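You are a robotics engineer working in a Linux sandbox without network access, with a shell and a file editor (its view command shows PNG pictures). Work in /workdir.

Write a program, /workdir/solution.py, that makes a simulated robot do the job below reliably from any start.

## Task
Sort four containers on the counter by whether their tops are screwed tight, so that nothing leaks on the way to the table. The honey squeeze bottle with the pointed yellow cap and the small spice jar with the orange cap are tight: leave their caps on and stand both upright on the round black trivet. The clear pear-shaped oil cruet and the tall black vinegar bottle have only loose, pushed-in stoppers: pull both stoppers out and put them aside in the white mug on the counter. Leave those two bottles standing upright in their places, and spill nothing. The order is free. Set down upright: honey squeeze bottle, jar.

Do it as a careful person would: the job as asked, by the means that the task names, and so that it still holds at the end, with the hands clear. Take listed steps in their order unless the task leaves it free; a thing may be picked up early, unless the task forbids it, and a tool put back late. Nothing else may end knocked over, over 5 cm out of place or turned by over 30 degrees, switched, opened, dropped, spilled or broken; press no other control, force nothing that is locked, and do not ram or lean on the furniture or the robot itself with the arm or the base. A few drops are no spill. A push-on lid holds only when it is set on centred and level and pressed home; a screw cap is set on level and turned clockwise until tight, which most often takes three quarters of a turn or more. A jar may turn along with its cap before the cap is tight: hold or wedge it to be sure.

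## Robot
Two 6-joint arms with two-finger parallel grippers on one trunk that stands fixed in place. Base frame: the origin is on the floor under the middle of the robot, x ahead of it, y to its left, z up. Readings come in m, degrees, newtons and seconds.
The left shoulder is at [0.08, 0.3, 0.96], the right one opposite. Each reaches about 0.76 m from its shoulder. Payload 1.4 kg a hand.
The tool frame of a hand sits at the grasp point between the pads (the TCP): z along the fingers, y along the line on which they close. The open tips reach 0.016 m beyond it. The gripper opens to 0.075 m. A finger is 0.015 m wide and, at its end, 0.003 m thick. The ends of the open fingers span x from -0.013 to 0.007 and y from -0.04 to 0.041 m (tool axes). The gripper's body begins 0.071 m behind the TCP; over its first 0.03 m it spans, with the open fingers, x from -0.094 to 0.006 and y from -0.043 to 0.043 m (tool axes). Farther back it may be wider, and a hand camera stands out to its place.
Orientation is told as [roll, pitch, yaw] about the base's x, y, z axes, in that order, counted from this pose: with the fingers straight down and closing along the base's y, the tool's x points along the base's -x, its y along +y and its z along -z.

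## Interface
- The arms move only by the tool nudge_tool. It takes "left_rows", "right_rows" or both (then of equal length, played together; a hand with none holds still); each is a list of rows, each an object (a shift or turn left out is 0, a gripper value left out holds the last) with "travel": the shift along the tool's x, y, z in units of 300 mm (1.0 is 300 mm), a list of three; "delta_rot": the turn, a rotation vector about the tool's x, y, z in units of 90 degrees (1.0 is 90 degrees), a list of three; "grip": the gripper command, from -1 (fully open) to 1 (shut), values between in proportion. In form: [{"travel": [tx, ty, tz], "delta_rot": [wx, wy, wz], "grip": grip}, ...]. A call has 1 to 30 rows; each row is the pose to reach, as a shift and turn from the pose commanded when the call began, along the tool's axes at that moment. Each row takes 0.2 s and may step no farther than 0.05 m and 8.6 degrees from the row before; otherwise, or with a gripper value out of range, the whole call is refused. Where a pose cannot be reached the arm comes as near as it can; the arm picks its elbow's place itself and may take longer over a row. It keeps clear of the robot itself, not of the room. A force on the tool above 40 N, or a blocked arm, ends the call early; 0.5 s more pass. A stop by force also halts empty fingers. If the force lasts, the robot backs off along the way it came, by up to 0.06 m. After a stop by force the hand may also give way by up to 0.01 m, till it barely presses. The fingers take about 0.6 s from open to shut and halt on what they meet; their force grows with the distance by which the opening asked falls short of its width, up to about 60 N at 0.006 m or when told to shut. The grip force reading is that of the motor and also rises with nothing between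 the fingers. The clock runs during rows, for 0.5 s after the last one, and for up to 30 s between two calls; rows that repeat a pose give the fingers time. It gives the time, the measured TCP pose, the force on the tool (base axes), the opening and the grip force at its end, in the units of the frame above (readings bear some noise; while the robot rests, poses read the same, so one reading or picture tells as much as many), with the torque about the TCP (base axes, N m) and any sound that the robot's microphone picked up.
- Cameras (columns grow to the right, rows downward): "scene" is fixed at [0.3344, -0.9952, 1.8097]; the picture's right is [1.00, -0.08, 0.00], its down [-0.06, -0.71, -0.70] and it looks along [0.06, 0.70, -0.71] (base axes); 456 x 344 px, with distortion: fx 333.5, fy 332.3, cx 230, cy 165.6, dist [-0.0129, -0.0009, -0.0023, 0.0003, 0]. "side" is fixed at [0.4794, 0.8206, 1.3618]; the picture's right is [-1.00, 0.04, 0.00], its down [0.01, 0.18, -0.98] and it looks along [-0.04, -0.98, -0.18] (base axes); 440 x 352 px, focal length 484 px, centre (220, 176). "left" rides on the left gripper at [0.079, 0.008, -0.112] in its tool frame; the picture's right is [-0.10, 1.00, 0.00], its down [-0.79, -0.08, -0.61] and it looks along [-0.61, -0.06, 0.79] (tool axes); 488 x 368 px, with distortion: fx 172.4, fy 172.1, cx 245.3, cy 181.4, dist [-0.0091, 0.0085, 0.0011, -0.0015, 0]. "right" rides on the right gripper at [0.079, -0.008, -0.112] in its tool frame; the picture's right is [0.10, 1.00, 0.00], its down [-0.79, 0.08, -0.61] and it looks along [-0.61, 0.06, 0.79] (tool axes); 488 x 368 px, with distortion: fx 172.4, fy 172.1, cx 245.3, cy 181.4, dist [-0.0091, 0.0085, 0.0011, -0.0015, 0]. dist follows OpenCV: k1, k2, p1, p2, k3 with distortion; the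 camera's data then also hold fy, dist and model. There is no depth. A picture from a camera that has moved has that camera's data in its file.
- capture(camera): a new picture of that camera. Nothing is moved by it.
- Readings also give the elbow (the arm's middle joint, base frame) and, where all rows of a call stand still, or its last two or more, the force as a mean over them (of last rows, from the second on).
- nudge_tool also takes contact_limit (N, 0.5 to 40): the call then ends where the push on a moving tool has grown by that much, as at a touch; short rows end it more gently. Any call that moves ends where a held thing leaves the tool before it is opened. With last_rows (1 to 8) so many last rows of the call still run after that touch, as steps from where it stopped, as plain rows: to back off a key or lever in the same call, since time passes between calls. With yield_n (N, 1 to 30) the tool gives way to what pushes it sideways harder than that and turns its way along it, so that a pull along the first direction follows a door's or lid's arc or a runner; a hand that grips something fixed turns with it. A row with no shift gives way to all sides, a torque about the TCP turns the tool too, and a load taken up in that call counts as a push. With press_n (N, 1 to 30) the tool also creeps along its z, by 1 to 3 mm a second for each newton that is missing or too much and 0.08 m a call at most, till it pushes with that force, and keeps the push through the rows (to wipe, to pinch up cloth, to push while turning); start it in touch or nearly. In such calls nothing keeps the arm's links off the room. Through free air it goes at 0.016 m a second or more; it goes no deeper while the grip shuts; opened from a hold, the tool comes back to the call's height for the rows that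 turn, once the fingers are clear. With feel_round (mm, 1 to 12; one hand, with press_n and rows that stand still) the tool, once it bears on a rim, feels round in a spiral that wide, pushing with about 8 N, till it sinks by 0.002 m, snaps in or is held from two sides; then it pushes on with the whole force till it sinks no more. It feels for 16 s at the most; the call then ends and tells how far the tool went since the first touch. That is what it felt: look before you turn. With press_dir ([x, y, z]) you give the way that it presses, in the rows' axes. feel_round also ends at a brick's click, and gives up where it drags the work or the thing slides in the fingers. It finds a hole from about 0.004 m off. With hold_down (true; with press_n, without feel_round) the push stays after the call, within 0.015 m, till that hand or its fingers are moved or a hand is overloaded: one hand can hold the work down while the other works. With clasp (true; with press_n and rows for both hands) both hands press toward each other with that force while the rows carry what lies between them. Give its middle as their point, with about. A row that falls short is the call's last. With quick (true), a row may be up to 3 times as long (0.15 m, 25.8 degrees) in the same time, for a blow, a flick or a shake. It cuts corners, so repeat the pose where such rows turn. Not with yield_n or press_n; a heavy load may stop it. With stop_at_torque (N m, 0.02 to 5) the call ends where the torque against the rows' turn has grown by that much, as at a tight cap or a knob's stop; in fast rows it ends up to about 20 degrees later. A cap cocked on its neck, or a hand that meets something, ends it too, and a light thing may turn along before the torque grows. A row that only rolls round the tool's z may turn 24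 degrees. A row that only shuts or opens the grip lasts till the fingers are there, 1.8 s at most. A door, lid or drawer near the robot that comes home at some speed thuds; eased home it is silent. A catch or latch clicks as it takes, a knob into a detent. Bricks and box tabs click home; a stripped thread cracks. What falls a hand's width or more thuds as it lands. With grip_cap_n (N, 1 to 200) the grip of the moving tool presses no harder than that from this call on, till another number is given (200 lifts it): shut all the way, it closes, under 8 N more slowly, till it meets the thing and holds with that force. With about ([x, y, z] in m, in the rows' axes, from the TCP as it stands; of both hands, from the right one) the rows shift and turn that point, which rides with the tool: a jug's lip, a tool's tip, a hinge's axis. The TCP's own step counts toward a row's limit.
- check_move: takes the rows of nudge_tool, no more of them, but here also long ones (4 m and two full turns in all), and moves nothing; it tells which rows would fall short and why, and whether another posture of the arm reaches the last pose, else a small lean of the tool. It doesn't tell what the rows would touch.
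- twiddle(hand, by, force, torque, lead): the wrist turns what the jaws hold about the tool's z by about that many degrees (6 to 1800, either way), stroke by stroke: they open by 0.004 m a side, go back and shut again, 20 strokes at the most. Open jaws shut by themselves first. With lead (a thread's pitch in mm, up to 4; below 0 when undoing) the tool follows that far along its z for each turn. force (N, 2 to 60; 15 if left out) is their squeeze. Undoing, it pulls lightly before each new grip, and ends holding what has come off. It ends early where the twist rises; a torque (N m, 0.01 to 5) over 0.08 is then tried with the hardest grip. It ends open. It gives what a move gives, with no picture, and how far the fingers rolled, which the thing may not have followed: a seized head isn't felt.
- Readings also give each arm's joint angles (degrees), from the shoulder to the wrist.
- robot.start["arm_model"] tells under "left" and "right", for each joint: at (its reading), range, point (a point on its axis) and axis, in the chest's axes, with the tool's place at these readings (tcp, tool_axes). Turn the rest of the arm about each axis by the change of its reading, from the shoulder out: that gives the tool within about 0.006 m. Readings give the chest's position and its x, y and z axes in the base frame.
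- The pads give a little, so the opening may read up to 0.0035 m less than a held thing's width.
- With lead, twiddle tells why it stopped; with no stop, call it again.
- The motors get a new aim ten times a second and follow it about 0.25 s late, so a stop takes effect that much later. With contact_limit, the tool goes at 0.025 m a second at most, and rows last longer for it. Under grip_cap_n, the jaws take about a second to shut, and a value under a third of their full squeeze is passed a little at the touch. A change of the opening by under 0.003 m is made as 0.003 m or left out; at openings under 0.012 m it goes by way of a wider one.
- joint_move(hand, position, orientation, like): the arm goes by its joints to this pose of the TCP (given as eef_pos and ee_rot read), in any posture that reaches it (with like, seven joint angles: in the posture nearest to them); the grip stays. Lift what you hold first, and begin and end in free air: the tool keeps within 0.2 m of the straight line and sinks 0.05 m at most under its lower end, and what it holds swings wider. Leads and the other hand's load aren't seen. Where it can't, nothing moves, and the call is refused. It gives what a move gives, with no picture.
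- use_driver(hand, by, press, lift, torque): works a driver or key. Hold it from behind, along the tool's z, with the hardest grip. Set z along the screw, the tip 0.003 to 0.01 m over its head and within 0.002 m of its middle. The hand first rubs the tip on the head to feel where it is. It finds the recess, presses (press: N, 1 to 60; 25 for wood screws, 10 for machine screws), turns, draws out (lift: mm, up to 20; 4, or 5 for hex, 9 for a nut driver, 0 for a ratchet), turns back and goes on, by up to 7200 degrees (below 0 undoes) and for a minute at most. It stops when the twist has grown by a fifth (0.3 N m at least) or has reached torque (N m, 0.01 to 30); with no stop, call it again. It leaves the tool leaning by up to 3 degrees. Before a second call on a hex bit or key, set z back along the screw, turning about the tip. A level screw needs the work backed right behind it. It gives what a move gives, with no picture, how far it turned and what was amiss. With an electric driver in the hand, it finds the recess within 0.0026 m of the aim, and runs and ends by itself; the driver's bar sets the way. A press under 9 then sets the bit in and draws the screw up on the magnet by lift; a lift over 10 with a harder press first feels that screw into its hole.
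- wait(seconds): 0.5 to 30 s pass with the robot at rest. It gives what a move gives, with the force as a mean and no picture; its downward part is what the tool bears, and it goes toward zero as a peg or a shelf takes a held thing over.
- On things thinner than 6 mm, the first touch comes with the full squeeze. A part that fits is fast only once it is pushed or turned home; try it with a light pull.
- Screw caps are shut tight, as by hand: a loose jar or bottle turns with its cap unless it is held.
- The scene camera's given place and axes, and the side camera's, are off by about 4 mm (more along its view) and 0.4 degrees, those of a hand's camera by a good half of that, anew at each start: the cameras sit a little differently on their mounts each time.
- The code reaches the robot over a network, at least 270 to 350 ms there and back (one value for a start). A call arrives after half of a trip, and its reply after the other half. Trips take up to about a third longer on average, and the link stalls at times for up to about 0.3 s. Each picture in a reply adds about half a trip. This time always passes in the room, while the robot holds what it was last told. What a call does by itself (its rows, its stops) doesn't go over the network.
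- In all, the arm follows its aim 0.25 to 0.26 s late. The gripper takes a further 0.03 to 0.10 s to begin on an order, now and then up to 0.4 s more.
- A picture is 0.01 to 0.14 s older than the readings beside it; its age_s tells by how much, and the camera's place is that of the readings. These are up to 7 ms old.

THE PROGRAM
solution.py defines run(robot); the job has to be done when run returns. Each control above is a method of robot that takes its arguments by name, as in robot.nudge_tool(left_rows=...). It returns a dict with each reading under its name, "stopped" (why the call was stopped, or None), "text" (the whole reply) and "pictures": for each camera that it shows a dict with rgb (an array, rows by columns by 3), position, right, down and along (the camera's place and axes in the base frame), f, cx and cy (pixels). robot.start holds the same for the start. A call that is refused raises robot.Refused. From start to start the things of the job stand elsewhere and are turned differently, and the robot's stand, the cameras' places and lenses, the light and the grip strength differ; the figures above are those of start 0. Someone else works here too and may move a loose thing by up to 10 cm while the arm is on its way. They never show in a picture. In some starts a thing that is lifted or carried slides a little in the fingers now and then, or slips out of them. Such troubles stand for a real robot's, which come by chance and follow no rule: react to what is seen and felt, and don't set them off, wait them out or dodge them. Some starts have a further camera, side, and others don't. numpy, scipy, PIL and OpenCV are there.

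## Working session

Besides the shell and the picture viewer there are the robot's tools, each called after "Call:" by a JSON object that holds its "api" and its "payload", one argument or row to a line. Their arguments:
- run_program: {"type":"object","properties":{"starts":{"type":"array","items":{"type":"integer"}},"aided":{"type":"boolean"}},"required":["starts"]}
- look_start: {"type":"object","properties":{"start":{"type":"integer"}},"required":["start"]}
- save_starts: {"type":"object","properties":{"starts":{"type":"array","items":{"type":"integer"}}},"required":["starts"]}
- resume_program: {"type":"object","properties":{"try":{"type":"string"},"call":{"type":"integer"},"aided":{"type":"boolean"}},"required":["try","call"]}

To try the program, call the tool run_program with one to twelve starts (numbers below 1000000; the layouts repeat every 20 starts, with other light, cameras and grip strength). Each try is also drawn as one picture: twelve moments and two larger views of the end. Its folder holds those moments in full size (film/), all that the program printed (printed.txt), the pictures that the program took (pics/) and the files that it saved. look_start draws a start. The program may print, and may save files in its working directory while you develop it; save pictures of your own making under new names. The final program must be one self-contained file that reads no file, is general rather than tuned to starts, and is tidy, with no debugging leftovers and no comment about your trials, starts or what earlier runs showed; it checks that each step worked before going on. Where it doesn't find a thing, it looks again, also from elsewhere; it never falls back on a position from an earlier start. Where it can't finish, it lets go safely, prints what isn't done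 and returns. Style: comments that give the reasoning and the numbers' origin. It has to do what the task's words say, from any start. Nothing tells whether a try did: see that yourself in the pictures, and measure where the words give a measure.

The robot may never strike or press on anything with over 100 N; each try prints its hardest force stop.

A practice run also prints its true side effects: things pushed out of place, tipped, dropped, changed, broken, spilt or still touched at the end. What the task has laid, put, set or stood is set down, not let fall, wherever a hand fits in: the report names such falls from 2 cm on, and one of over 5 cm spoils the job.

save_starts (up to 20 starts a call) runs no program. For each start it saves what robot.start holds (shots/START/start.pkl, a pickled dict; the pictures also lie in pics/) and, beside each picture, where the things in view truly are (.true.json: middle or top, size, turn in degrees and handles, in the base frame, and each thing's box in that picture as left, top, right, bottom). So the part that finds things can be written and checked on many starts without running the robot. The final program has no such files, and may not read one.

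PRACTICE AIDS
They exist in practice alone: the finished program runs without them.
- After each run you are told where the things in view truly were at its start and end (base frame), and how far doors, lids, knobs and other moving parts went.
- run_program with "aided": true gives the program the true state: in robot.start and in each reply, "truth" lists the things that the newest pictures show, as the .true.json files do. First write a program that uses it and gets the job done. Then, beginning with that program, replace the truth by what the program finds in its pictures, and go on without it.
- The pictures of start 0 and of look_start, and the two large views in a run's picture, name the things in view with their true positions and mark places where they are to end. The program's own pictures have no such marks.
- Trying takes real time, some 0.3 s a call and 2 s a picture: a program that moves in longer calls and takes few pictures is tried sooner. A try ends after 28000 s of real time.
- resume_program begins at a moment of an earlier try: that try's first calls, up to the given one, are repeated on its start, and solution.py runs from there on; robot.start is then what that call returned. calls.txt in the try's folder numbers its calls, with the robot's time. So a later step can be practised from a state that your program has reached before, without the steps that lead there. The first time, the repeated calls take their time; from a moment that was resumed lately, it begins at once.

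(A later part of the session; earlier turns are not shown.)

View /workdir/dev/z.png

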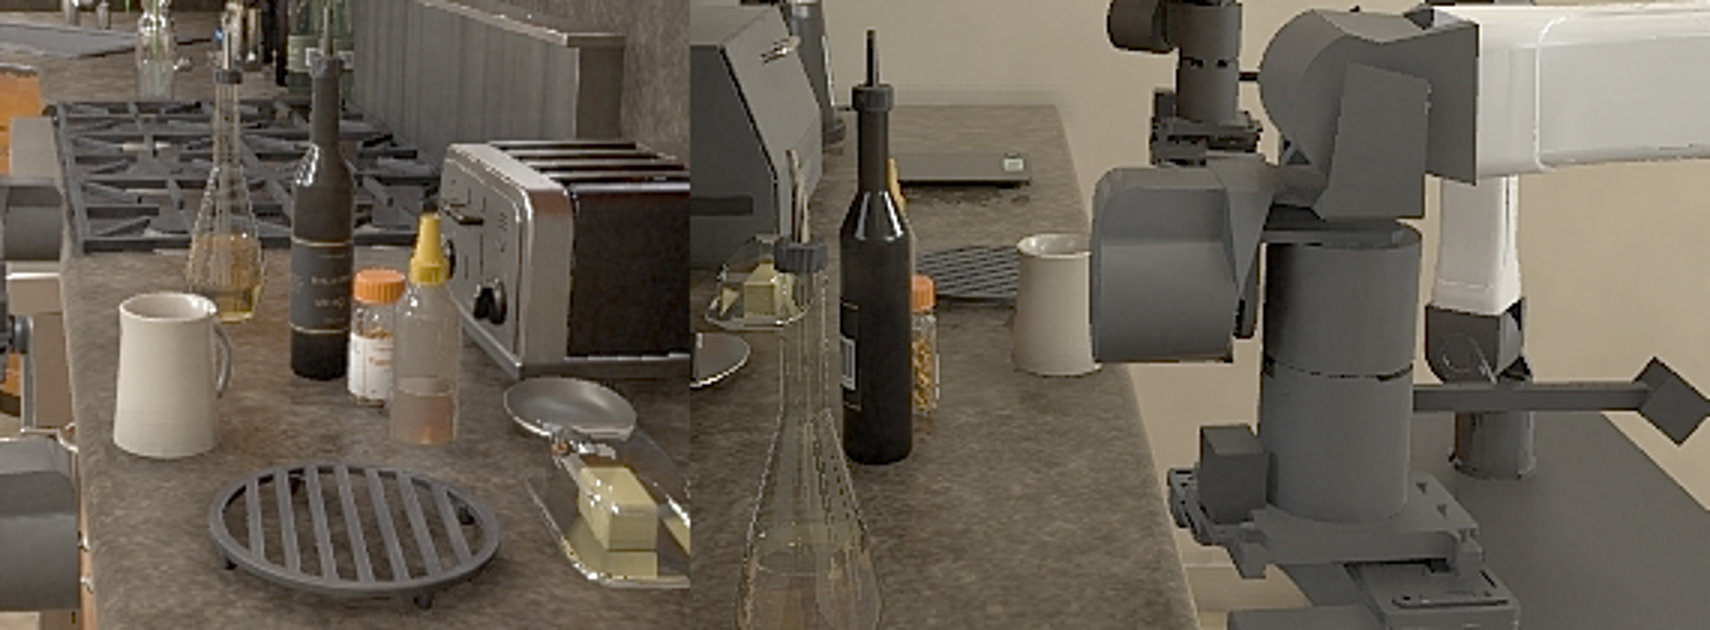

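View /workdir/dev/m_right0.png

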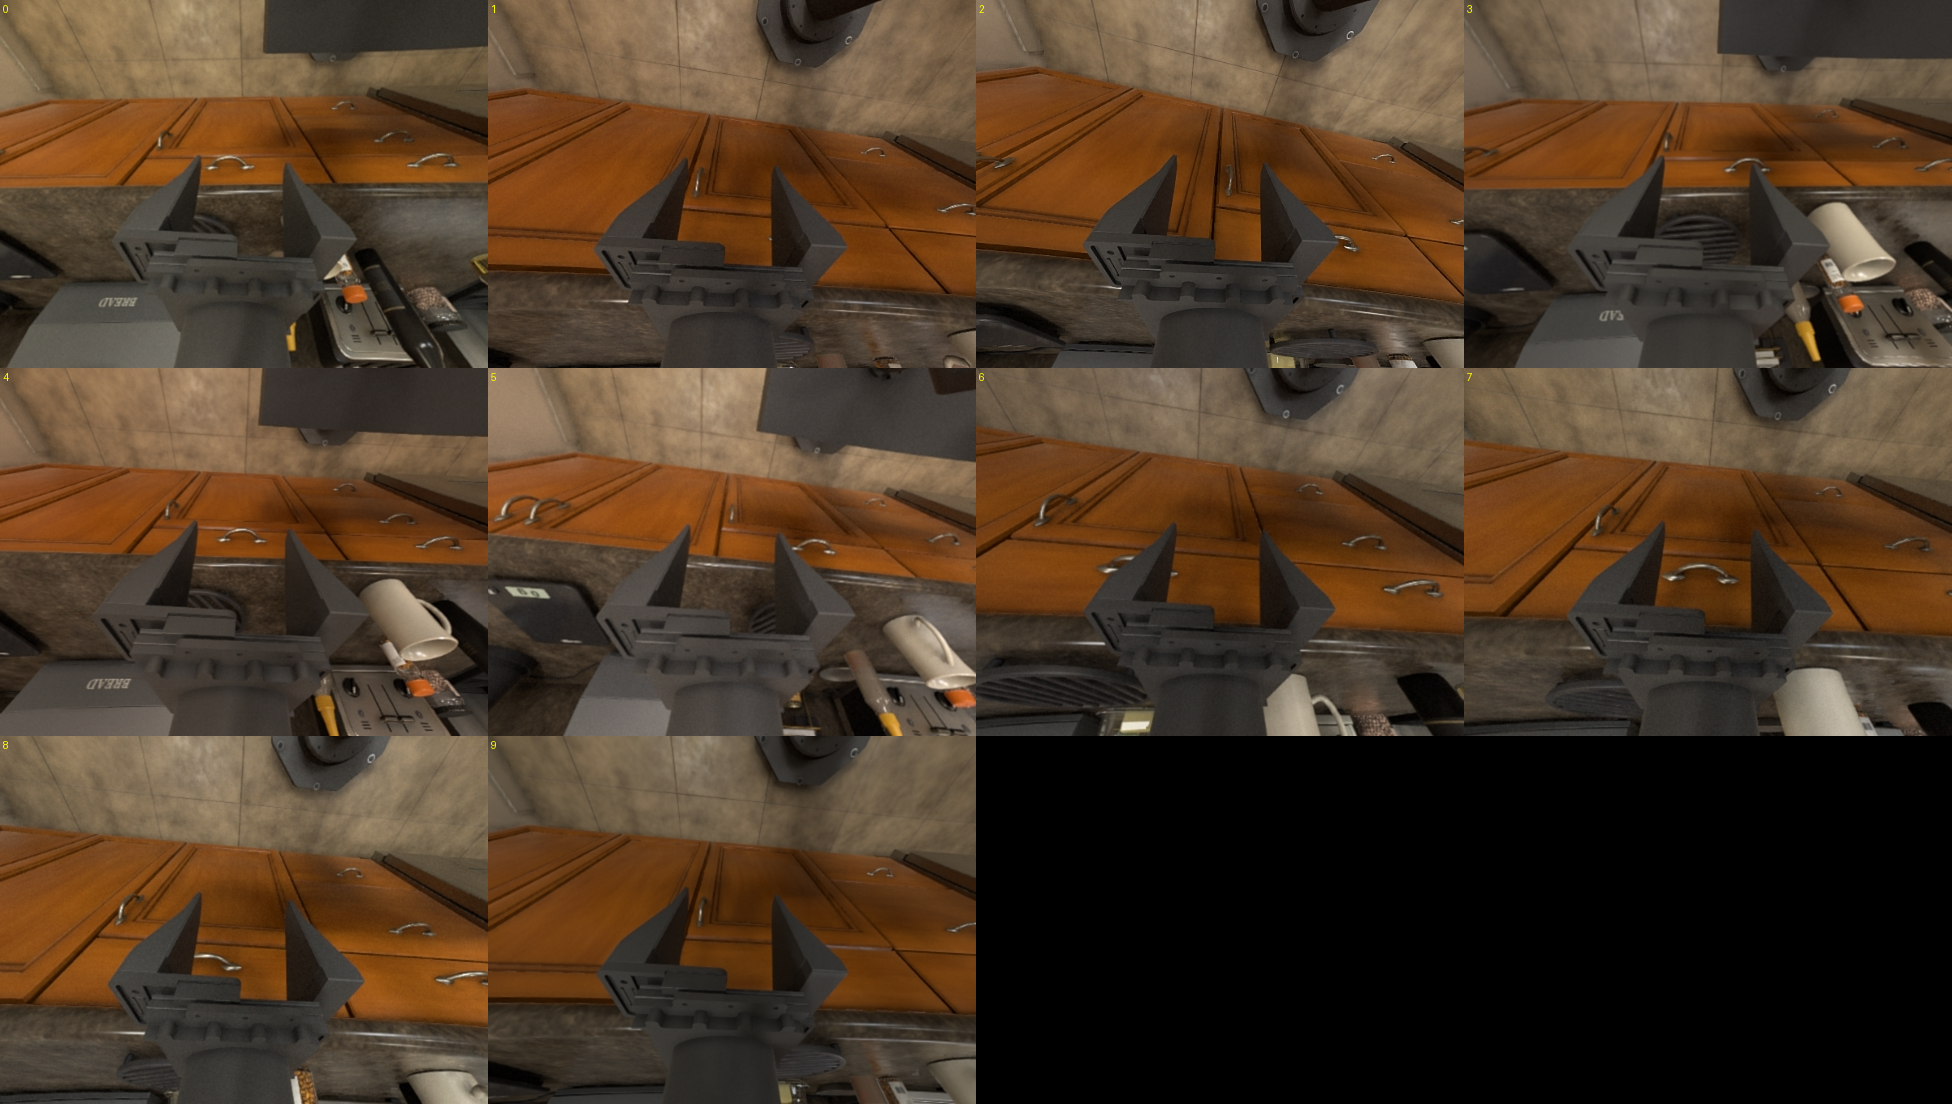

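```bash
cd /workdir; cat > dev/kin0.py <<'E'
import pickle,numpy as np
from scipy.spatial.transform import Rotation as Rot
np.set_printoptions(precision=4,suppress=True,linewidth=150)
def zero(m):
    # bring model to the zero pose of joints
    P=np.array(m['point']);A=np.array(m['axis']);q=np.radians(m['at']);t=np.array(m['tcp']);R=np.array(m['tool_axes']).T
    q0=np.radians([0,0,0,90,0,90,0])
    for i in range(7):
        if i==2: continue
        Q=Rot.from_rotvec(A[i]/np.linalg.norm(A[i])*(q0[i]-q[i])).as_matrix()
        for j in range(i+1,7):
            P[j]=P[i]+Q@(P[j]-P[i]);A[j]=Q@A[j]
        t=P[i]+Q@(t-P[i]);R=Q@R
    return P,A,t,R
for s in (0,1,11):
    d=pickle.load(open(f'shots/{s}/start.pkl','rb'))
    for h in ('left','right'):
        P,A,t,R=zero(d['arm_model'][h]);print(s,h,d['arm_model'][h]['at']);
        if s==0: print(np.c_[P,A]);print(R)
        print(t,P[4],P[5])
E
python3 dev/kin0.py
```

```text
0 left [0.11, 4.76, 0.0, 87.41, 87.61, 89.53, -0.26]
[[ 0.06    0.3    -0.0409  0.      0.     -1.    ]
 [ 0.08    0.2999 -0.      0.0001  1.      0.    ]
 [ 0.08    0.2999 -0.      0.      0.      0.    ]
 [ 0.08    0.3     0.264   0.0001  1.      0.    ]
 [ 0.325   0.3     0.324   0.0001  1.      0.    ]
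 [ 0.399   0.3     0.3635 -0.0001  0.      1.    ]
 [ 0.4343  0.2999  0.324  -1.      0.0001 -0.0001]]
[[ 0.      0.0001  1.    ]
 [-0.      1.     -0.0001]
 [-1.      0.      0.0001]]
[0.5653 0.3    0.28  ] [0.325 0.3   0.324] [0.399  0.3    0.3635]
0 right [-36.2, 1.44, 0.0, 90.78, 87.61, 89.94, -36.86]
[[ 0.06   -0.3    -0.0409  0.      0.      1.    ]
 [ 0.08   -0.3     0.     -0.      1.      0.    ]
 [ 0.08   -0.3     0.      0.      0.      0.    ]
 [ 0.08   -0.3     0.264  -0.      1.     -0.    ]
 [ 0.3251 -0.3     0.324  -0.      1.     -0.    ]
 [ 0.3991 -0.3     0.3635  0.      0.0001 -1.    ]
 [ 0.4344 -0.3     0.324   1.      0.      0.0001]]
[[ 0.     -0.      1.    ]
 [-0.0001  1.      0.    ]
 [-1.     -0.0001  0.0001]]
[ 0.5654 -0.3     0.28  ] [ 0.3251 -0.3     0.324 ] [ 0.3991 -0.3     0.3635]
1 left [-0.28, 7.87, 0.0, 118.29, 53.79, 90.28, -0.29]
[0.5654 0.3    0.28  ] [0.325 0.3   0.324] [0.3991 0.3    0.3634]
1 right [0.33, 7.94, 0.0, 118.29, 53.43, 90.32, -0.33]
[ 0.5653 -0.2999  0.2798] [ 0.3251 -0.3     0.324 ] [ 0.399  -0.3     0.3634]
11 left [-0.21, 25.82, 0.0, 91.42, 62.48, 90.42, -0.32]
[0.5654 0.3    0.28  ] [0.325  0.3    0.3241] [0.3991 0.3001 0.3635]
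11 right [0.29, 26.8, 0.0, 93.28, 59.7, 90.49, -0.22]
[ 0.5653 -0.3     0.2799] [ 0.325  -0.2999  0.3239] [ 0.399  -0.3     0.3635]
```

Call:
{"api": "save_starts", "payload": {
  "starts": [20,21,22,23,24,25,26,27,28,29,30,31,32,33,34,35,36,37,38,39]
}}

```text
shots/20: start.pkl, pics/000_scene.true.json, pics/000_right.true.json, pics/000_left.true.json, pics/000_side.true.json
shots/21: start.pkl, pics/000_scene.true.json, pics/000_right.true.json, pics/000_left.true.json, pics/000_side.true.json
shots/22: start.pkl, pics/000_scene.true.json, pics/000_right.true.json, pics/000_left.true.json, pics/000_side.true.json
shots/23: start.pkl, pics/000_scene.true.json, pics/000_right.true.json, pics/000_left.true.json, pics/000_side.true.json
shots/24: start.pkl, pics/000_scene.true.json, pics/000_right.true.json, pics/000_left.true.json, pics/000_side.true.json
shots/25: start.pkl, pics/000_scene.true.json, pics/000_right.true.json, pics/000_left.true.json, pics/000_side.true.json
shots/26: start.pkl, pics/000_scene.true.json, pics/000_right.true.json, pics/000_left.true.json, pics/000_side.true.json
shots/27: start.pkl, pics/000_scene.true.json, pics/000_right.true.json, pics/000_left.true.json, pics/000_side.true.json
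shots/28: start.pkl, pics/000_scene.true.json, pics/000_right.true.json, pics/000_left.true.json, pics/000_side.true.json
shots/29: start.pkl, pics/000_scene.true.json, pics/000_right.true.json, pics/000_left.true.json, pics/000_side.true.json
shots/30: start.pkl, pics/000_scene.true.json, pics/000_right.true.json, pics/000_left.true.json, pics/000_side.true.json
shots/31: start.pkl, pics/000_scene.true.json, pics/000_right.true.json, pics/000_left.true.json, pics/000_side.true.json
shots/32: start.pkl, pics/000_scene.true.json, pics/000_right.true.json, pics/000_left.true.json, pics/000_side.true.json
shots/33: start.pkl, pics/000_scene.true.json, pics/000_right.true.json, pics/000_left.true.json, pics/000_side.true.json
shots/34: start.pkl, pics/000_scene.true.json, pics/000_right.true.json, pics/000_left.true.json, pics/000_side.true.json
shots/35: start.pkl, pics/000_scene.true.json, pics/000_right.true.json, pics/000_left.true.json, pics/000_side.true.json
shots/36: start.pkl, pics/000_scene.true.json, pics/000_right.true.json, pics/000_left.true.json, pics/000_side.true.json
shots/37: start.pkl, pics/000_scene.true.json, pics/000_right.true.json, pics/000_left.true.json, pics/000_side.true.json
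shots/38: start.pkl, pics/000_scene.true.json, pics/000_right.true.json, pics/000_left.true.json, pics/000_side.true.json
shots/39: start.pkl, pics/000_scene.true.json, pics/000_right.true.json, pics/000_left.true.json, pics/000_side.true.json
```

```bash
cd /workdir; python3 - <<'E'
import pickle,json,glob,numpy as np
for s in range(20):
  for k in (s,s+20):
    d=pickle.load(open(f'shots/{k}/start.pkl','rb'))
    T={}
    for f in glob.glob(f'shots/{k}/pics/*.true.json'):
        for t in json.load(open(f))['things']:
            if 'centre' in t: T[t['name']]=t
    print(k,d['pictures']['scene']['position'],d['pictures']['scene']['f'],d['pictures'].get('side',{}).get('position'),T['honey bottle']['centre'][:2], d['pictures']['left']['f'], T.get('right burner grate',{}).get('centre'))
E
```

```text
0 [ 0.3344 -0.9952  1.8097] 333.5 [0.4794 0.8206 1.3618] [0.563, -0.388] 172.4 [0.65, 0.401, 0.917]
20 [ 0.3279 -0.9554  1.8594] 336.3 [0.3254 0.7705 1.5667] [0.563, -0.388] 172.4 [0.65, 0.401, 0.917]
1 [ 0.3999 -0.6986  1.725 ] 324.2 [0.3094 1.3064 1.5457] [0.665, -0.062] 172.4 None
21 [ 0.3498 -0.7229  1.6787] 332.5 [0.6273 1.0007 1.3166] [0.665, -0.062] 172.4 None
2 [ 0.303  -0.5321  1.8956] 427.0 [ 0.4166 -0.8695  1.3365] [0.709, 0.114] 172.4 None
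22 [ 0.2557 -0.6848  1.7102] 428.7 [ 0.8083 -0.8239  1.3562] [0.709, 0.114] 172.4 None
3 [0.2244 0.6258 1.8223] 451.9 [0.7603 0.7618 1.4312] [0.576, -0.267] 172.4 [0.65, 0.551, 0.917]
23 [-0.1027  0.5822  1.6831] 395.0 [0.6759 0.7903 1.4431] [0.576, -0.267] 172.4 [0.65, 0.551, 0.917]
4 [ 0.4384 -0.9749  1.7821] 310.7 [0.4195 0.7917 1.5415] [0.554, -0.299] 172.4 [0.65, 0.451, 0.917]
24 [ 0.3348 -0.9646  1.795 ] 320.9 [0.8097 0.7405 1.3945] [0.554, -0.299] 172.4 [0.65, 0.451, 0.917]
5 [ 0.2904 -0.6157  1.9227] 335.4 [ 0.609  -0.9422  1.3813] [0.618, -0.085] 172.4 None
25 [ 0.5274 -0.8628  1.6386] 321.5 [0.8864 1.0661 1.475 ] [0.618, -0.085] 172.4 None
6 [ 0.0059 -0.7682  1.725 ] 375.7 [0.5326 0.7364 1.5534] [0.636, -0.261] 172.4 None
26 [-0.1798 -0.5926  1.7136] 380.4 [-0.0658 -1.2341  1.6403] [0.636, -0.261] 172.4 None
7 [ 0.2723 -0.7452  1.8371] 331.9 [0.16   0.7768 1.4571] [0.587, -0.128] 172.4 None
27 [ 0.512  -0.7481  1.8529] 308.5 [ 0.2864 -1.0055  1.3484] [0.587, -0.128] 172.4 None
8 [ 0.3606 -0.6988  1.8953] 347.9 [ 0.2583 -1.3275  1.4858] [0.688, -0.176] 172.4 None
28 [-0.1069 -0.6534  1.6355] 336.3 [ 0.4048 -0.9755  1.5092] [0.688, -0.176] 172.4 None
9 [-0.2394  0.8986  1.7963] 473.2 [ 0.2906 -0.8601  1.3232] [0.696, 0.013] 172.4 None
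29 [ 0.3269 -0.6347  1.8038] 342.2 [0.7205 1.2773 1.5503] [0.696, 0.013] 172.4 None
10 [ 0.4396 -0.9099  1.7909] 333.6 [ 0.6086 -1.4557  1.3947] [0.591, -0.337] 172.4 [0.7, 0.401, 0.917]
30 [ 0.4709 -0.9313  1.7642] 330.3 [ 0.3884 -1.459   1.3947] [0.591, -0.337] 172.4 [0.7, 0.401, 0.917]
11 [0.1205 0.3929 1.9213] 418.8 [0.6406 0.9227 1.3732] [0.762, -0.136] 172.4 None
31 [0.4765 0.7648 1.7292] 399.8 [0.8277 1.2342 1.4645] [0.762, -0.136] 172.4 None
12 [ 0.4117 -0.9159  1.6634] 299.6 [0.4116 0.8062 1.3578] [0.609, -0.261] 172.4 None
32 [ 0.6432 -1.0999  1.9876] 414.3 [0.1421 0.7326 1.4252] [0.609, -0.261] 172.4 None
13 [ 0.6196 -0.9408  1.9793] 416.5 [ 0.2344 -0.8374  1.3465] [0.613, 0.087] 172.4 None
33 [ 0.2636 -0.9781  1.9095] 397.8 [0.3007 0.909  1.4549] [0.613, 0.087] 172.4 None
14 [ 0.1029 -0.4283  1.859 ] 364.6 [0.5284 1.2034 1.5914] [0.623, -0.296] 172.4 None
34 [ 0.0474 -0.6249  1.6329] 310.9 [ 0.8626 -0.7546  1.3025] [0.623, -0.296] 172.4 None
15 [0.0985 0.732  2.1282] 473.2 [0.0151 0.6886 1.5059] [0.602, -0.14] 172.4 None
35 [0.1076 0.8102 2.0542] 472.2 [0.6459 0.7755 1.5646] [0.602, -0.14] 172.4 None
16 [ 0.5828 -0.6721  1.8909] 304.5 [ 0.671  -0.9701  1.3499] [0.646, -0.168] 172.4 None
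36 [ 0.1614 -0.6446  1.853 ] 347.9 [ 0.6859 -1.3107  1.4475] [0.646, -0.168] 172.4 None
17 [ 0.4288 -0.7464  1.6986] 327.4 [0.9301 0.7967 1.3278] [0.738, -0.075] 172.4 None
37 [ 0.4626 -1.0103  1.9416] 449.0 [ 0.9945 -0.8039  1.3064] [0.738, -0.075] 172.4 None
18 [ 0.7261 -0.6878  1.6965] 294.1 [0.6781 1.2448 1.5238] [0.649, 0.009] 172.4 None
38 [ 0.3139 -0.7112  1.687 ] 320.5 [0.6775 0.9083 1.4051] [0.649, 0.009] 172.4 None
19 [0.3733 0.6348 1.7224] 425.2 [-0.1178  1.341   1.7933] [0.65, -0.271] 172.4 None
39 [0.2688 0.4067 1.9399] 448.7 [0.3827 0.7634 1.458 ] [0.65, -0.271] 172.4 None
```

```bash
cd /workdir; cat > dev/lib0.py <<'E'
import time, pickle
import numpy as np
from scipy.spatial.transform import Rotation as Rot
np.set_printoptions(precision=4,suppress=True,linewidth=170)
DOWN=np.diag([-1.,1.,-1.])
def rx(a): c,s=np.cos(a),np.sin(a); return np.array([[1,0,0],[0,c,-s],[0,s,c]])
def ry(a): c,s=np.cos(a),np.sin(a); return np.array([[c,0,s],[0,1,0],[-s,0,c]])
def rz(a): c,s=np.cos(a),np.sin(a); return np.array([[c,-s,0],[s,c,0],[0,0,1]])
AHEAD=np.array([[0,0,1.],[0,1,0],[-1,0,0]])
def ori(yaw,pitch,roll=0):
    return rz(np.radians(yaw))@ry(np.radians(pitch))@rx(np.radians(roll))@AHEAD
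def read_R(e): return Rot.from_euler('xyz',e,degrees=True).as_matrix()@DOWN
def to_rpy(R): return Rot.from_matrix(R@DOWN.T).as_euler('xyz',degrees=True)
SIDE={'left':1,'right':-1}
def neutral(h,q):
    s=SIDE[h]; q=np.radians(q)
    return np.array([-s*q[0],q[1],q[3],q[4],s*(q[5]-np.pi/2),-s*q[6]])
def fk(h,n):
    p=np.array([0.06,0.3*SIDE[h],0.96]); R=rz(n[0]); p=p+R@[0.02,0,0]; pts=[p]
    R=R@ry(n[1]); p=p+R@[0,0,0.264]; pts.append(p)
    R=R@ry(n[2]-np.pi/2); p=p+R@[0.245,0,0.06]; pts.append(p)
    R=R@ry(n[3]); p=p+R@[0.074,0,0]; pts.append(p)
    R=R@rz(n[4])@rx(n[5]); p=p+R@[0.1664,0,-0.044]
    return p,R@AHEAD,pts
LO=np.radians([-148,-88,2,-88,-88,-118]);HI=np.radians([148,118,175,88,88,118])
def ik(h,p,R):
    w=p-R@[0.044,0,0.1664]-[0.06,0.3*SIDE[h],0.96]
    a=np.arctan2(w[1],w[0]); M=rz(-a)@R@AHEAD.T
    z=M[:,0]; w5=np.arcsin(np.clip(z[1],-1,1)); ps=np.arctan2(-z[2],z[0])
    N=rz(-w5)@ry(-ps)@M; roll=np.arctan2(N[2,1],N[1,1])
    r=np.hypot(w[0],w[1])-0.02-0.074*np.cos(ps); zz=w[2]+0.074*np.sin(ps)
    L1=0.264;L2=np.hypot(.245,.06);d=np.hypot(r,zz)
    c=(d*d-L1*L1-L2*L2)/(2*L1*L2)
    if abs(c)>1: return None
    b=np.arccos(c); q2=np.arctan2(r,zz)-np.arctan2(L2*np.sin(b),L1+L2*np.cos(b)); q3=b+np.arctan2(.06,.245)
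    q4=ps-(q2+q3-np.pi/2)
    n=np.array([a,q2,q3,q4,w5,roll])
    return n if np.all(n>=LO) and np.all(n<=HI) else None
class Bot:
    def __init__(s,robot):
        s.r=robot; s.last=robot.start; s.log=[robot.start]
        s.cmd={h:s.pose(h) for h in SIDE}; s.grip={h:-1 for h in SIDE}
    def pose(s,h): return np.array(s.last[h+'_eef_pos']),read_R(s.last[h+'_ee_rot'])
    def rows(s,h,poses,grip=None):
        p0,R0=s.cmd[h]; out=[]
        for p,R in poses:
            r={'travel':(R0.T@(p-p0)/0.3).tolist(),'delta_rot':(Rot.from_matrix(R0.T@R).as_rotvec()/(np.pi/2)).tolist()}
            if grip is not None: r['grip']=grip
            out.append(r)
        return out
    def line(s,a,b,step=0.03,ang=7):
        p0,R0=a;p1,R1=b; rv=Rot.from_matrix(R0.T@R1).as_rotvec()
        n=int(max(1,np.ceil(np.linalg.norm(p1-p0)/step),np.ceil(np.degrees(np.linalg.norm(rv))/ang)))
        return [(p0+(p1-p0)*k/n,R0@Rot.from_rotvec(rv*k/n).as_matrix()) for k in range(1,n+1)]
    def play(s,h,poses,grip=None,**kw):
        for i in range(0,len(poses),30):
            c=poses[i:i+30]; t=time.time()
            s.last=s.r.nudge_tool(**{h+'_rows':s.rows(h,c,grip)},**kw); s.log.append(s.last)
            s.cmd[h]=c[-1]
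            p,R=s.pose(h)
            print(f"{h} t={s.last['time']:.1f} real={time.time()-t:.1f} cmd={c[-1][0]} err={(p-c[-1][0])*1000} rot={np.degrees(Rot.from_matrix(R@c[-1][1].T).as_rotvec())} F={s.last[h+'_contact_force']} open={s.last[h+'_opening']} gf={s.last[h+'_grip_force']} stop={s.last['stopped']} pics={list(s.last.get('pictures',{}))}")
            if s.last['stopped']: print(s.last['text'].split('\n')[0]); return s.last
        return s.last
    def move(s,h,p,R=None,grip=None,step=0.03,hold=0,**kw):
        R=s.cmd[h][1] if R is None else R
        L=s.line(s.cmd[h],(np.array(p,float),R),step)
        return s.play(h,L+[L[-1]]*hold,grip,**kw)
    def cap(s,c):
        r=s.r.capture(camera=c); s.log.append(r); return r
    def save(s): pickle.dump(s.log,open('log.pkl','wb'))
def truth(rep,name):
    for t in rep.get('truth',[]):
        if t['name']==name and 'centre' in t: return t
E
cat > dev/e1.py <<'E'
def run(robot):
    b=Bot(robot)
    print(type(robot.start['truth']), str(robot.start['truth'])[:600])
    print([m for m in dir(robot) if not m.startswith('_')])
    for h in SIDE:
        p,R=b.pose(h); n=neutral(h,b.last[h+'_joint angles']); print(fk(h,n)[0]-p, np.degrees(ik(h,p,R)-n) if ik(h,p,R) is not None else None)
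    r=b.move('left',[0.30,0.30,1.2],ori(0,45)); print(r['text']); print(r.keys())
    r=b.move('right',[0.30,-0.30,1.2],ori(0,45))
    t=time.time(); r=b.cap('left'); print(time.time()-t, r['text'], r.keys())
    print(robot.check_move(left_rows=[{'travel':[0,0,3]}]))
    b.move('left',[0.33,0.2,1.2],ori(-25,45))
    b.move('right',[0.33,-0.2,1.2],ori(10,35))
    c=np.array([0.571,0.113,1.171]); R=ori(-20,25)
    b.move('left',c-R[:,2]*0.12,R)
    b.move('left',c-R[:,2]*0.06,R)
    b.cap('side'); b.cap('scene')
    t=time.time(); r=robot.wait(seconds=1); print(time.time()-t, r['text'])
    b.save()
E
cat dev/lib0.py dev/e1.py > solution.py
```

```text
(no output)
```

Call:
{"api": "run_program", "payload": {
  "starts": [0],
  "aided": true
}}

```text
start 0: the program ran to its end; ended at 14 s after 11 calls; force stops 0; side effects: none; picture: runs/003_start0/film.png
truly, at the start (base frame, m): honey bottle middle [0.563, -0.388, 0.997], turned 94.0 degrees; trivet top [0.483, -0.575, 0.948], turned -148.0 degrees; turmeric jar middle [0.539, -0.254, 0.98], turned 28.0 degrees; olive oil cruet middle [0.571, 0.113, 1.047], turned -157.0 degrees; olive oil cruet stopper middle [0.571, 0.113, 1.184], turned -157.0 degrees; white mug middle [0.402, -0.361, 0.981], turned 15.0 degrees; balsamic vinegar bottle middle [0.557, -0.175, 1.062], turned -144.0 degrees; balsamic vinegar bottle stopper middle [0.557, -0.175, 1.21], turned -144.0 degrees; trivet middle [0.483, -0.575, 0.939], turned -148.0 degrees; rear right burner knob middle [0.308, 0.424, 0.774], turned to 0.0 degrees (shut 0.0, open 180.0); front right burner knob middle [0.308, 0.511, 0.774], turned to 0.0 degrees (shut 0.0, open 180.0); honey bottle cap middle [0.563, -0.388, 1.075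], turned 94.0 degrees; turmeric jar cap middle [0.539, -0.254, 1.024], turned 28.0 degrees; right burner grate middle [0.65, 0.401, 0.917], turned -90.0 degrees; far right drawer middle [0.568, -0.503, 0.806], slid to 0.0 (shut 0.0, open 0.38); rear middle burner knob middle [0.308, 0.663, 0.774], turned to 0.0 degrees (shut 0.0, open 180.0)
truly, at the end (base frame, m): honey bottle middle [0.563, -0.388, 0.997], turned 94.0 degrees; trivet top [0.483, -0.575, 0.948], turned -148.0 degrees; turmeric jar middle [0.539, -0.254, 0.98], turned 28.0 degrees; olive oil cruet middle [0.571, 0.113, 1.047], turned -157.0 degrees; olive oil cruet stopper middle [0.571, 0.113, 1.184], turned -157.0 degrees; white mug middle [0.402, -0.361, 0.981], turned 15.0 degrees; balsamic vinegar bottle middle [0.557, -0.175, 1.062], turned -144.0 degrees; balsamic vinegar bottle stopper middle [0.557, -0.175, 1.21], turned -144.0 degrees; turmeric jar cap middle [0.539, -0.254, 1.024], turned 28.0 degrees; honey bottle cap middle [0.563, -0.388, 1.075], turned 94.0 degrees; pink salt jar lid middle [0.79, 0.101, 1.018], turned -90.0 degrees; trivet middle [0.483, -0.575, 0.939], turned -148.0 degrees; left browning dial middle [0.703, -0.063, 0.993], turned to 25.0 degrees (shut -125.0, open 125.0); pink salt jar middle [0.79, 0.101, 0.975], turned -90.0 degrees; microwave door middle [0.623, -0.06, 1.487], turned to 0.2 degrees (shut 0.0, open 92.0); right burner grate middle [0.65, 0.401, 0.917], turned -90.0 degrees
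truly, parts that move: rear right burner knob turns from 0 (shut) to 180 (open) degrees: 0 at the start, 0 to 0 on the way, 0 at the end; front right burner knob turns from 0 (shut) to 180 (open) degrees: 0 at the start, 0 to 0 on the way, 0 at the end; far right drawer slides from 0 (shut) to 380 (open) mm: 0 at the start, 0 to 0 on the way, 0 at the end; rear middle burner knob turns from 0 (shut) to 180 (open) degrees: 0 at the start, 0 to 0 on the way, 0 at the end; microwave door turns from 0 (shut) to 92 (open) degrees: 0.2 at the start, 0.2 to 0.2 on the way, 0.2 at the end; left browning dial turns from -125 (shut) to 125 (open) degrees: 25 at the start, 25 to 25 on the way, 25 at the end
white mug', 'centre': [0.402, -0.361, 0.981], 'size': [0.113, 0.079, 0.102], 'yaw': 15.0, 'tilt': 0, 'foot_top_z': [0.93, 1.032]}, {'name': 'balsamic vinegar bottle', 'centre': [0.557, -0.175, 1.062], 'size': [0.051, 0.051, 0.265], 'yaw': -144.0, 'tilt': 0, 'foot_top_z': [0.93, 1.195]}, {'name': 'balsamic vinegar bottle stopper', 'centre': [0.557, -0.175, 1.21], 'size': [0.028, 0.028, 0.055], 'yaw': -144.0, 'tilt': 0, 'foot_top_z': [1.182, 1.237]}, {'name': 'trivet', 'centre': [0.483, -0.575, 0.939], 'size': [0.18, 0.18, 0.018], 'yaw': -148.0, 'tilt': 0, 'foot_top_z': [0.93, 0.948]}, {'name': 'honey bottle cap', 'centre': [0.563, -0.388, 1.075], 'size': [0.027, 0.027, 0.048], 'yaw': 94.0, 'tilt': 0, 'foot_top_z': [1.051, 1.099]}, {'name': 'turmeric jar cap', 'centre': [0.539, -0.254, 1.024], 'size': [0.039, 0.039, 0.018], 'yaw': 28.0, 'tilt': 0, 'foot_top_z': [1.015, 1.033]}, {'name': 'far right drawer', 'centre': [0.568, -0.503, 0.806], 'handles': [[0.351, -0.504, 0.817]], 'moves': 'slides', 'axis': [-1.0, 0.0, 0.0], 'now': 0.0, 'shut_open': [0.0, 0.38]}], 'pictures': {}}
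left t=6.0 real=1.2 cmd=[0.33 0.2  1.2 ] err=[-1.3  2.  -2.8] rot=[0.333  0.7274 0.8   ] F=[-2.0, 1.5, -5.5] open=0.075 gf=0.0 stop=None pics=[]
right t=7.7 real=1.4 cmd=[ 0.33 -0.2   1.2 ] err=[ -61.5 -140.9 -165.3] rot=[-1.1298 38.2178  0.405 ] F=[2.1, -1.7, 3.2] open=0.075 gf=0.0 stop=None pics=[]
left t=9.6 real=1.3 cmd=[0.4688 0.1502 1.2217] err=[-2.2019  4.8029 -1.1142] rot=[ 0.1829  0.2525 -0.019 ] F=[-3.9, 1.5, -2.7] open=0.075 gf=0.1 stop=None pics=[]
left t=10.8 real=0.8 cmd=[0.5199 0.1316 1.1964] err=[-2.401   3.7015 -4.0571] rot=[ 0.2924  0.4253 -0.0287] F=[-2.0, 1.3, -1.4] open=0.075 gf=0.0 stop=None pics=[]
1.2989692687988281 time: 13.8
left_eef_pos: [0.5175, 0.1352, 1.1924]
left_ee_rot: [0.3, -64.5, -20.3]
left_contact_force: [-2.8, 1.1, -3.0]
left_mean force: [-2.83, 1.65, -3.14]
left_moment: [0.07, 0.04, -0.01]
left_opening: 0.075
left_grip_force: 0.2
left_joint angles: [19.7, 9.6, 0.0, 66.9, 39.0, 89.7, -0.3]
left_elbow: [0.12, 0.2779, 1.2199]
right_eef_pos: [0.2684, -0.3408, 1.0345]
right_ee_rot: [5.5, -16.9, 7.0]
right_contact_force: [1.8, -1.8, 2.4]
right_mean force: [1.72, -1.28, 2.03]
right_moment: [-0.04, 0.01, -0.01]
right_opening: 0.075
right_grip_force: 0.0
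right_joint angles: [-15.7, -15.2, 0.0, 104.6, 77.1, 78.4, -22.2]
right_elbow: [0.0131, -0.287, 1.2151]
chest position: [0.0, -0.0001, 0.9601]
chest axes: [[1.0, 0.0, 0.0], [0.0, 1.0, 0.0], [0.0, 0.0, 1.0]]
```

```bash
cd /workdir/runs/003_start0; ls -R . | head -50; cut -c1-420 printed.txt | head -70; cat calls.txt | cut -c1-200
```

```text
.:
calls.txt
film
film.png
log.pkl
pics
printed.txt
solution.py

./film:
00_0s.png
01_0s.png
02_6s.png
03_6s.png
04_6s.png
05_11s.png
06_11s.png
07_12s.png
08_12s.png
09_12s.png
10_14s.png
11_14s.png

./pics:
000_left.json
000_left.png
000_right.json
000_right.png
000_scene.json
000_scene.png
000_side.json
000_side.png
003_left.json
003_left.png
010_side.json
010_side.png
012_scene.json
012_scene.png
<class 'list'> [{'name': 'honey bottle', 'centre': [0.563, -0.388, 0.997], 'size': [0.05, 0.05, 0.134], 'yaw': 94.0, 'tilt': 0, 'foot_top_z': [0.93, 1.064]}, {'name': 'trivet', 'top': [0.483, -0.575, 0.948], 'size': [0.122, 0.122], 'yaw': -148.0}, {'name': 'turmeric jar', 'centre': [0.539, -0.254, 0.98], 'size': [0.043, 0.043, 0.1], 'yaw': 28.0, 'tilt': 0, 'foot_top_z': [0.93, 1.03]}, {'name': 'olive oil cruet', 'cen
['Refused', 'start']
[ 0.0001 -0.0001 -0.0002] [ 0.0107  0.0012 -0.0525  0.054  -0.0011  0.0107]
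[0.     0.0001 0.    ] [ 0.013  -0.0053  0.0101 -0.0248 -0.0599  0.0133]
left t=2.1 real=1.4 cmd=[0.3 0.3 1.2] err=[-0.1 -0.8 -2.1] rot=[ 0.0731  0.9999 -0.1299] F=[1.0, 0.3, 4.0] open=0.075 gf=0.1 stop=None pics=[]
time: 2.1
left_eef_pos: [0.2999, 0.2992, 1.1979]
left_ee_rot: [0.1, -44.0, -0.2]
left_contact_force: [1.0, 0.3, 4.0]
left_moment: [-0.02, 0.08, -0.03]
left_opening: 0.075
left_grip_force: 0.1
left_joint angles: [0.2, -17.9, 0.0, 72.8, 81.1, 90.0, 0.0]
left_elbow: [-0.001, 0.2999, 1.2108]
right_eef_pos: [0.2377, -0.4625, 1.0339]
right_ee_rot: [-0.1, -0.2, 0.7]
right_contact_force: [0.4, 0.3, -0.2]
right_moment: [-0.03, 0.02, 0.0]
right_opening: 0.075
right_grip_force: 0.1
right_joint angles: [-36.2, 1.4, 0.0, 90.8, 87.6, 89.9, -36.9]
right_elbow: [0.082, -0.3161, 1.224]
left joints allow a turn about the tool's z of: [130.0, -130.0]
chest position: [0.0, -0.0001, 0.9601]
chest axes: [[1.0, 0.0, 0.0], [0.0, 1.0, 0.0], [0.0, 0.0, 1.0]]
dict_keys(['stopped', 'text', 'time', 'left_eef_pos', 'left_ee_rot', 'left_contact_force', 'left_moment', 'left_opening', 'left_grip_force', 'left_joint angles', 'left_elbow', 'right_eef_pos', 'right_ee_rot', 'right_contact_force', 'right_moment', 'right_opening', 'right_grip_force', 'right_joint angles', 'right_elbow', "left joints allow a turn about the tool's z of", 'chest position', 'chest axes', 'truth', 'pictur
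right t=3.4 real=0.8 cmd=[ 0.3 -0.3  1.2] err=[ -53.3 -139.3 -148.1] rot=[-0.6975 38.8963  0.4531] F=[-0.3, -0.8, -1.7] open=0.075 gf=0.1 stop=None pics=[]
0.8845062255859375 taken dict_keys(['stopped', 'text', 'taken', 'truth', 'pictures'])
{'stopped': None, 'text': 'left hand would fall short: row 1 (row 1: the arm is stretched; short by 0.283 m and 0.0 degrees; no clear posture reaches the last pose from here)', 'left hand would fall short': 'row 1 (row 1: the arm is stretched; short by 0.283 m and 0.0 degrees; no clear posture reaches the last pose from here)', 'truth': [{'name': 'honey bottle', 'centre': [0.563, -0.388, 0.997], 'size': [0.05, 0.05, 
left t=6.0 real=1.2 cmd=[0.33 0.2  1.2 ] err=[-1.3  2.  -2.8] rot=[0.333  0.7274 0.8   ] F=[-2.0, 1.5, -5.5] open=0.075 gf=0.0 stop=None pics=[]
right t=7.7 real=1.4 cmd=[ 0.33 -0.2   1.2 ] err=[ -61.5 -140.9 -165.3] rot=[-1.1298 38.2178  0.405 ] F=[2.1, -1.7, 3.2] open=0.075 gf=0.0 stop=None pics=[]
left t=9.6 real=1.3 cmd=[0.4688 0.1502 1.2217] err=[-2.2019  4.8029 -1.1142] rot=[ 0.1829  0.2525 -0.019 ] F=[-3.9, 1.5, -2.7] open=0.075 gf=0.1 stop=None pics=[]
left t=10.8 real=0.8 cmd=[0.5199 0.1316 1.1964] err=[-2.401   3.7015 -4.0571] rot=[ 0.2924  0.4253 -0.0287] F=[-2.0, 1.3, -1.4] open=0.075 gf=0.0 stop=None pics=[]
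1.2989692687988281 time: 13.8
left_eef_pos: [0.5175, 0.1352, 1.1924]
left_ee_rot: [0.3, -64.5, -20.3]
left_contact_force: [-2.8, 1.1, -3.0]
left_mean force: [-2.83, 1.65, -3.14]
left_moment: [0.07, 0.04, -0.01]
left_opening: 0.075
left_grip_force: 0.2
left_joint angles: [19.7, 9.6, 0.0, 66.9, 39.0, 89.7, -0.3]
left_elbow: [0.12, 0.2779, 1.2199]
right_eef_pos: [0.2684, -0.3408, 1.0345]
right_ee_rot: [5.5, -16.9, 7.0]
right_contact_force: [1.8, -1.8, 2.4]
right_mean force: [1.72, -1.28, 2.03]
right_moment: [-0.04, 0.01, -0.01]
right_opening: 0.075
right_grip_force: 0.0
right_joint angles: [-15.7, -15.2, 0.0, 104.6, 77.1, 78.4, -22.2]
right_elbow: [0.0131, -0.287, 1.2151]
chest position: [0.0, -0.0001, 0.9601]
chest axes: [[1.0, 0.0, 0.0], [0.0, 1.0, 0.0], [0.0, 0.0, 1.0]]
1 2.1 s nudge_tool
2 3.4 s nudge_tool
3 3.8 s capture
4 4.3 s check_move
5 6.0 s nudge_tool
6 7.7 s nudge_tool
7 9.6 s nudge_tool
8 10.8 s nudge_tool
9 11.2 s capture
10 11.7 s capture
11 13.8 s wait
```

View /workdir/runs/003_start0/film.png

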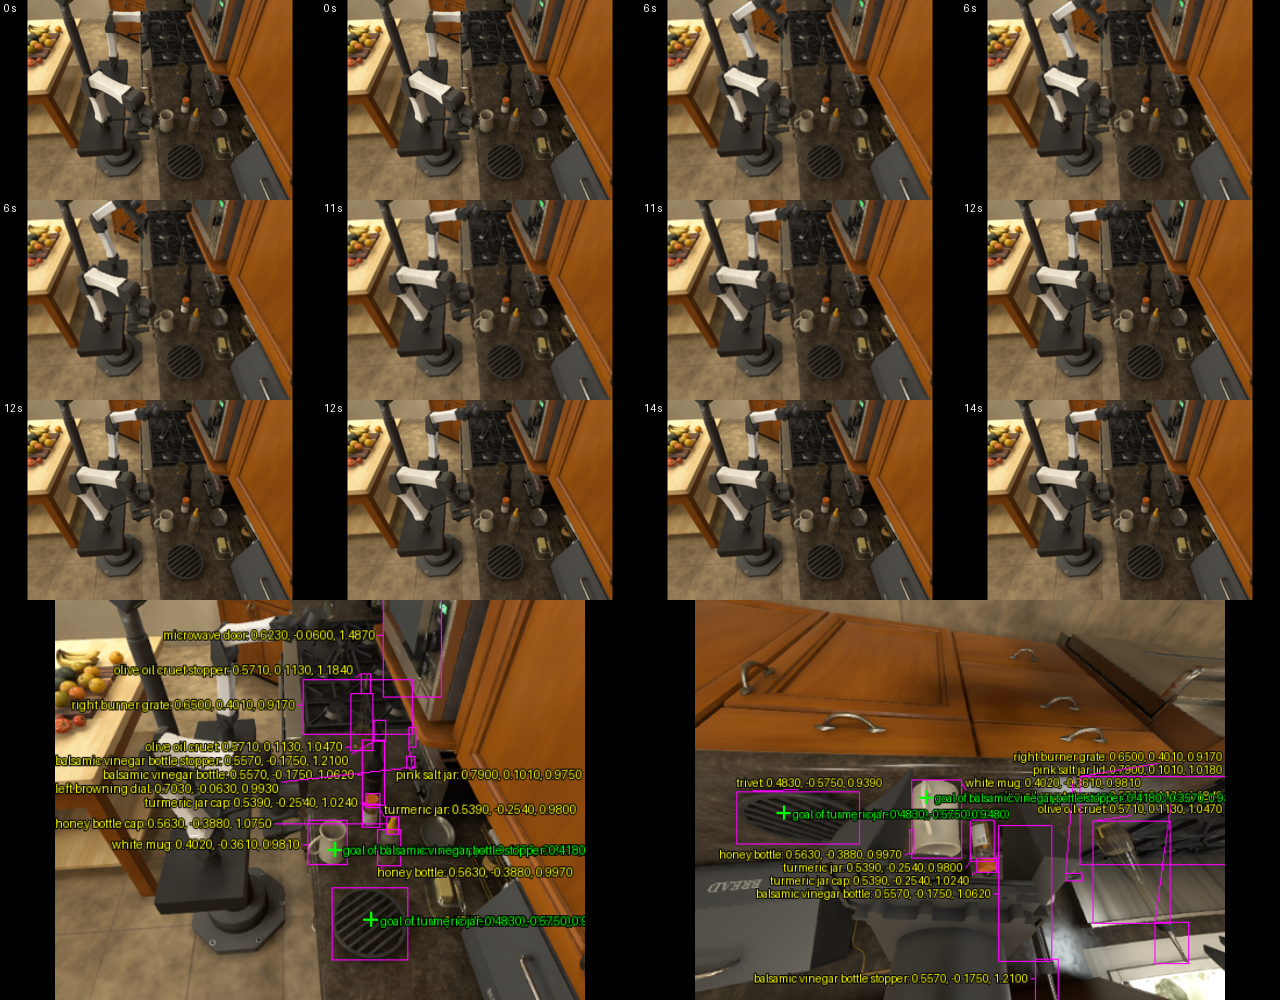

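```bash
cd /workdir/runs/003_start0; python3 - <<'E'
import pickle
L=pickle.load(open('log.pkl','rb'))
for i in (2,5):
    print([l for l in L[i]['text'].split('\n') if not l.startswith('left_') and not l.startswith('chest')])
print(L[3]['text'], {k:v for k,v in L[3]['pictures']['left'].items() if k!='rgb'})
E
```

```text
['time: 3.4', 'right_eef_pos: [0.2467, -0.4393, 1.0519]', 'right_ee_rot: [-0.5, -6.1, 0.7]', 'right_contact_force: [-0.3, -0.8, -1.7]', 'right_moment: [-0.06, 0.01, 0.01]', 'right_opening: 0.075', 'right_grip_force: 0.1', 'right_joint angles: [-32.9, -3.3, 0.0, 90.5, 87.5, 87.0, -33.5]', 'right_elbow: [0.0641, -0.3032, 1.224]', 'right hand out of reach, approached as far as the arm can: row 2 (row 2: joint 4 at its end (1 is at the shoulder); short by 0.019 m and 3.0 degrees)', "right joints allow a turn about the tool's z of: [140.0, -70.0]"]
['time: 7.7', 'right_eef_pos: [0.2685, -0.3409, 1.0347]', 'right_ee_rot: [5.5, -17.0, 7.0]', 'right_contact_force: [2.1, -1.7, 3.2]', 'right_moment: [-0.05, 0.06, 0.0]', 'right_opening: 0.075', 'right_grip_force: 0.0', 'right_joint angles: [-15.7, -15.2, 0.0, 104.5, 77.1, 78.4, -22.2]', 'right_elbow: [0.0131, -0.287, 1.2151]', "right joints allow a turn about the tool's z of: [150.0, -100.0]"]
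taken {'position': array([0.1653, 0.3081, 1.2221]), 'right': array([0.0718, 0.9952, 0.0677]), 'down': array([ 0.1389, -0.0773,  0.9873]), 'along': array([ 0.9877, -0.0615, -0.1439]), 'f': 172.4, 'cx': 245.3, 'cy': 181.4, 'fy': 172.1, 'dist': array([-0.0091,  0.0085,  0.0011, -0.0015,  0.    ]), 'model': 'radial', 'age_s': 0.035}
```

View /workdir/runs/003_start0/pics/003_left.png

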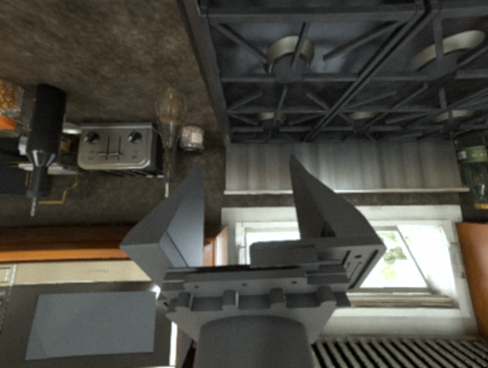

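```bash
cd /workdir; cat >> dev/lib0.py <<'E'
def jline(h,a,b,step=0.03,ang=7):
    na=ik(h,*a); nb=ik(h,*b)
    assert na is not None and nb is not None,(na,nb)
    for n in range(1,200):
        P=[fk(h,na+(nb-na)*k/n)[:2] for k in range(n+1)]
        if all(np.linalg.norm(P[k][0]-P[k+1][0])<step and np.degrees(Rot.from_matrix(P[k][1].T@P[k+1][1]).magnitude())<ang for k in range(n)): return P[1:]
def jmove(b,h,p,R,grip=None,**kw):
    r=b.play(h,jline(h,b.cmd[h],(np.array(p,float),R)),grip,**kw)
    for l in r['text'].split('\n'):
        if 'reach' in l or 'sound' in l: print('   !!',l)
    return r
def show(r,*names):
    for n in names:
        t=truth(r,n)
        if t: print('   T',n,t['centre'],'tilt',t['tilt'],t['foot_top_z'],t.get('box'))
E
cat > dev/e2.py <<'E'
def run(robot):
    b=Bot(robot)
    jmove(b,'left',[0.30,0.30,1.2],ori(0,45))
    jmove(b,'right',[0.30,-0.30,1.2],ori(0,45)); b.cap('right')
    c=np.array([0.571,0.113,1.171]); R=ori(-20,30)
    for d in (0.12,0.06,0.035):
        jmove(b,'left',c-R[:,2]*d,R); r=b.cap('left'); show(r,'olive oil cruet stopper')
    b.cap('side')
    b.save()
E
cat dev/lib0.py dev/e2.py > solution.py
cat > dev/v.py <<'E'
import sys,glob,numpy as np
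from PIL import Image,ImageDraw
# usage: v.py out scale cols files...   (hand pictures are turned upright)
out,scale,cols=sys.argv[1],float(sys.argv[2]),int(sys.argv[3]); fs=sys.argv[4:]
ims=[]
for f in fs:
    im=Image.open(f).convert('RGB')
    if 'left' in f.split('/')[-1] or 'right' in f.split('/')[-1]: im=im.rotate(180)
    im=Image.fromarray((255*(np.array(im)/255.)**0.7).astype(np.uint8)).resize((int(im.width*scale),int(im.height*scale)),Image.BICUBIC)
    ImageDraw.Draw(im).text((3,3),f.split('/')[-1],fill=(255,255,0)); ims.append(im)
w=max(i.width for i in ims);h=max(i.height for i in ims)
M=Image.new('RGB',(w*cols,h*((len(ims)+cols-1)//cols)))
for k,i in enumerate(ims): M.paste(i,(w*(k%cols),h*(k//cols)))
M.save(out)
E
```

```text
(no output)
```

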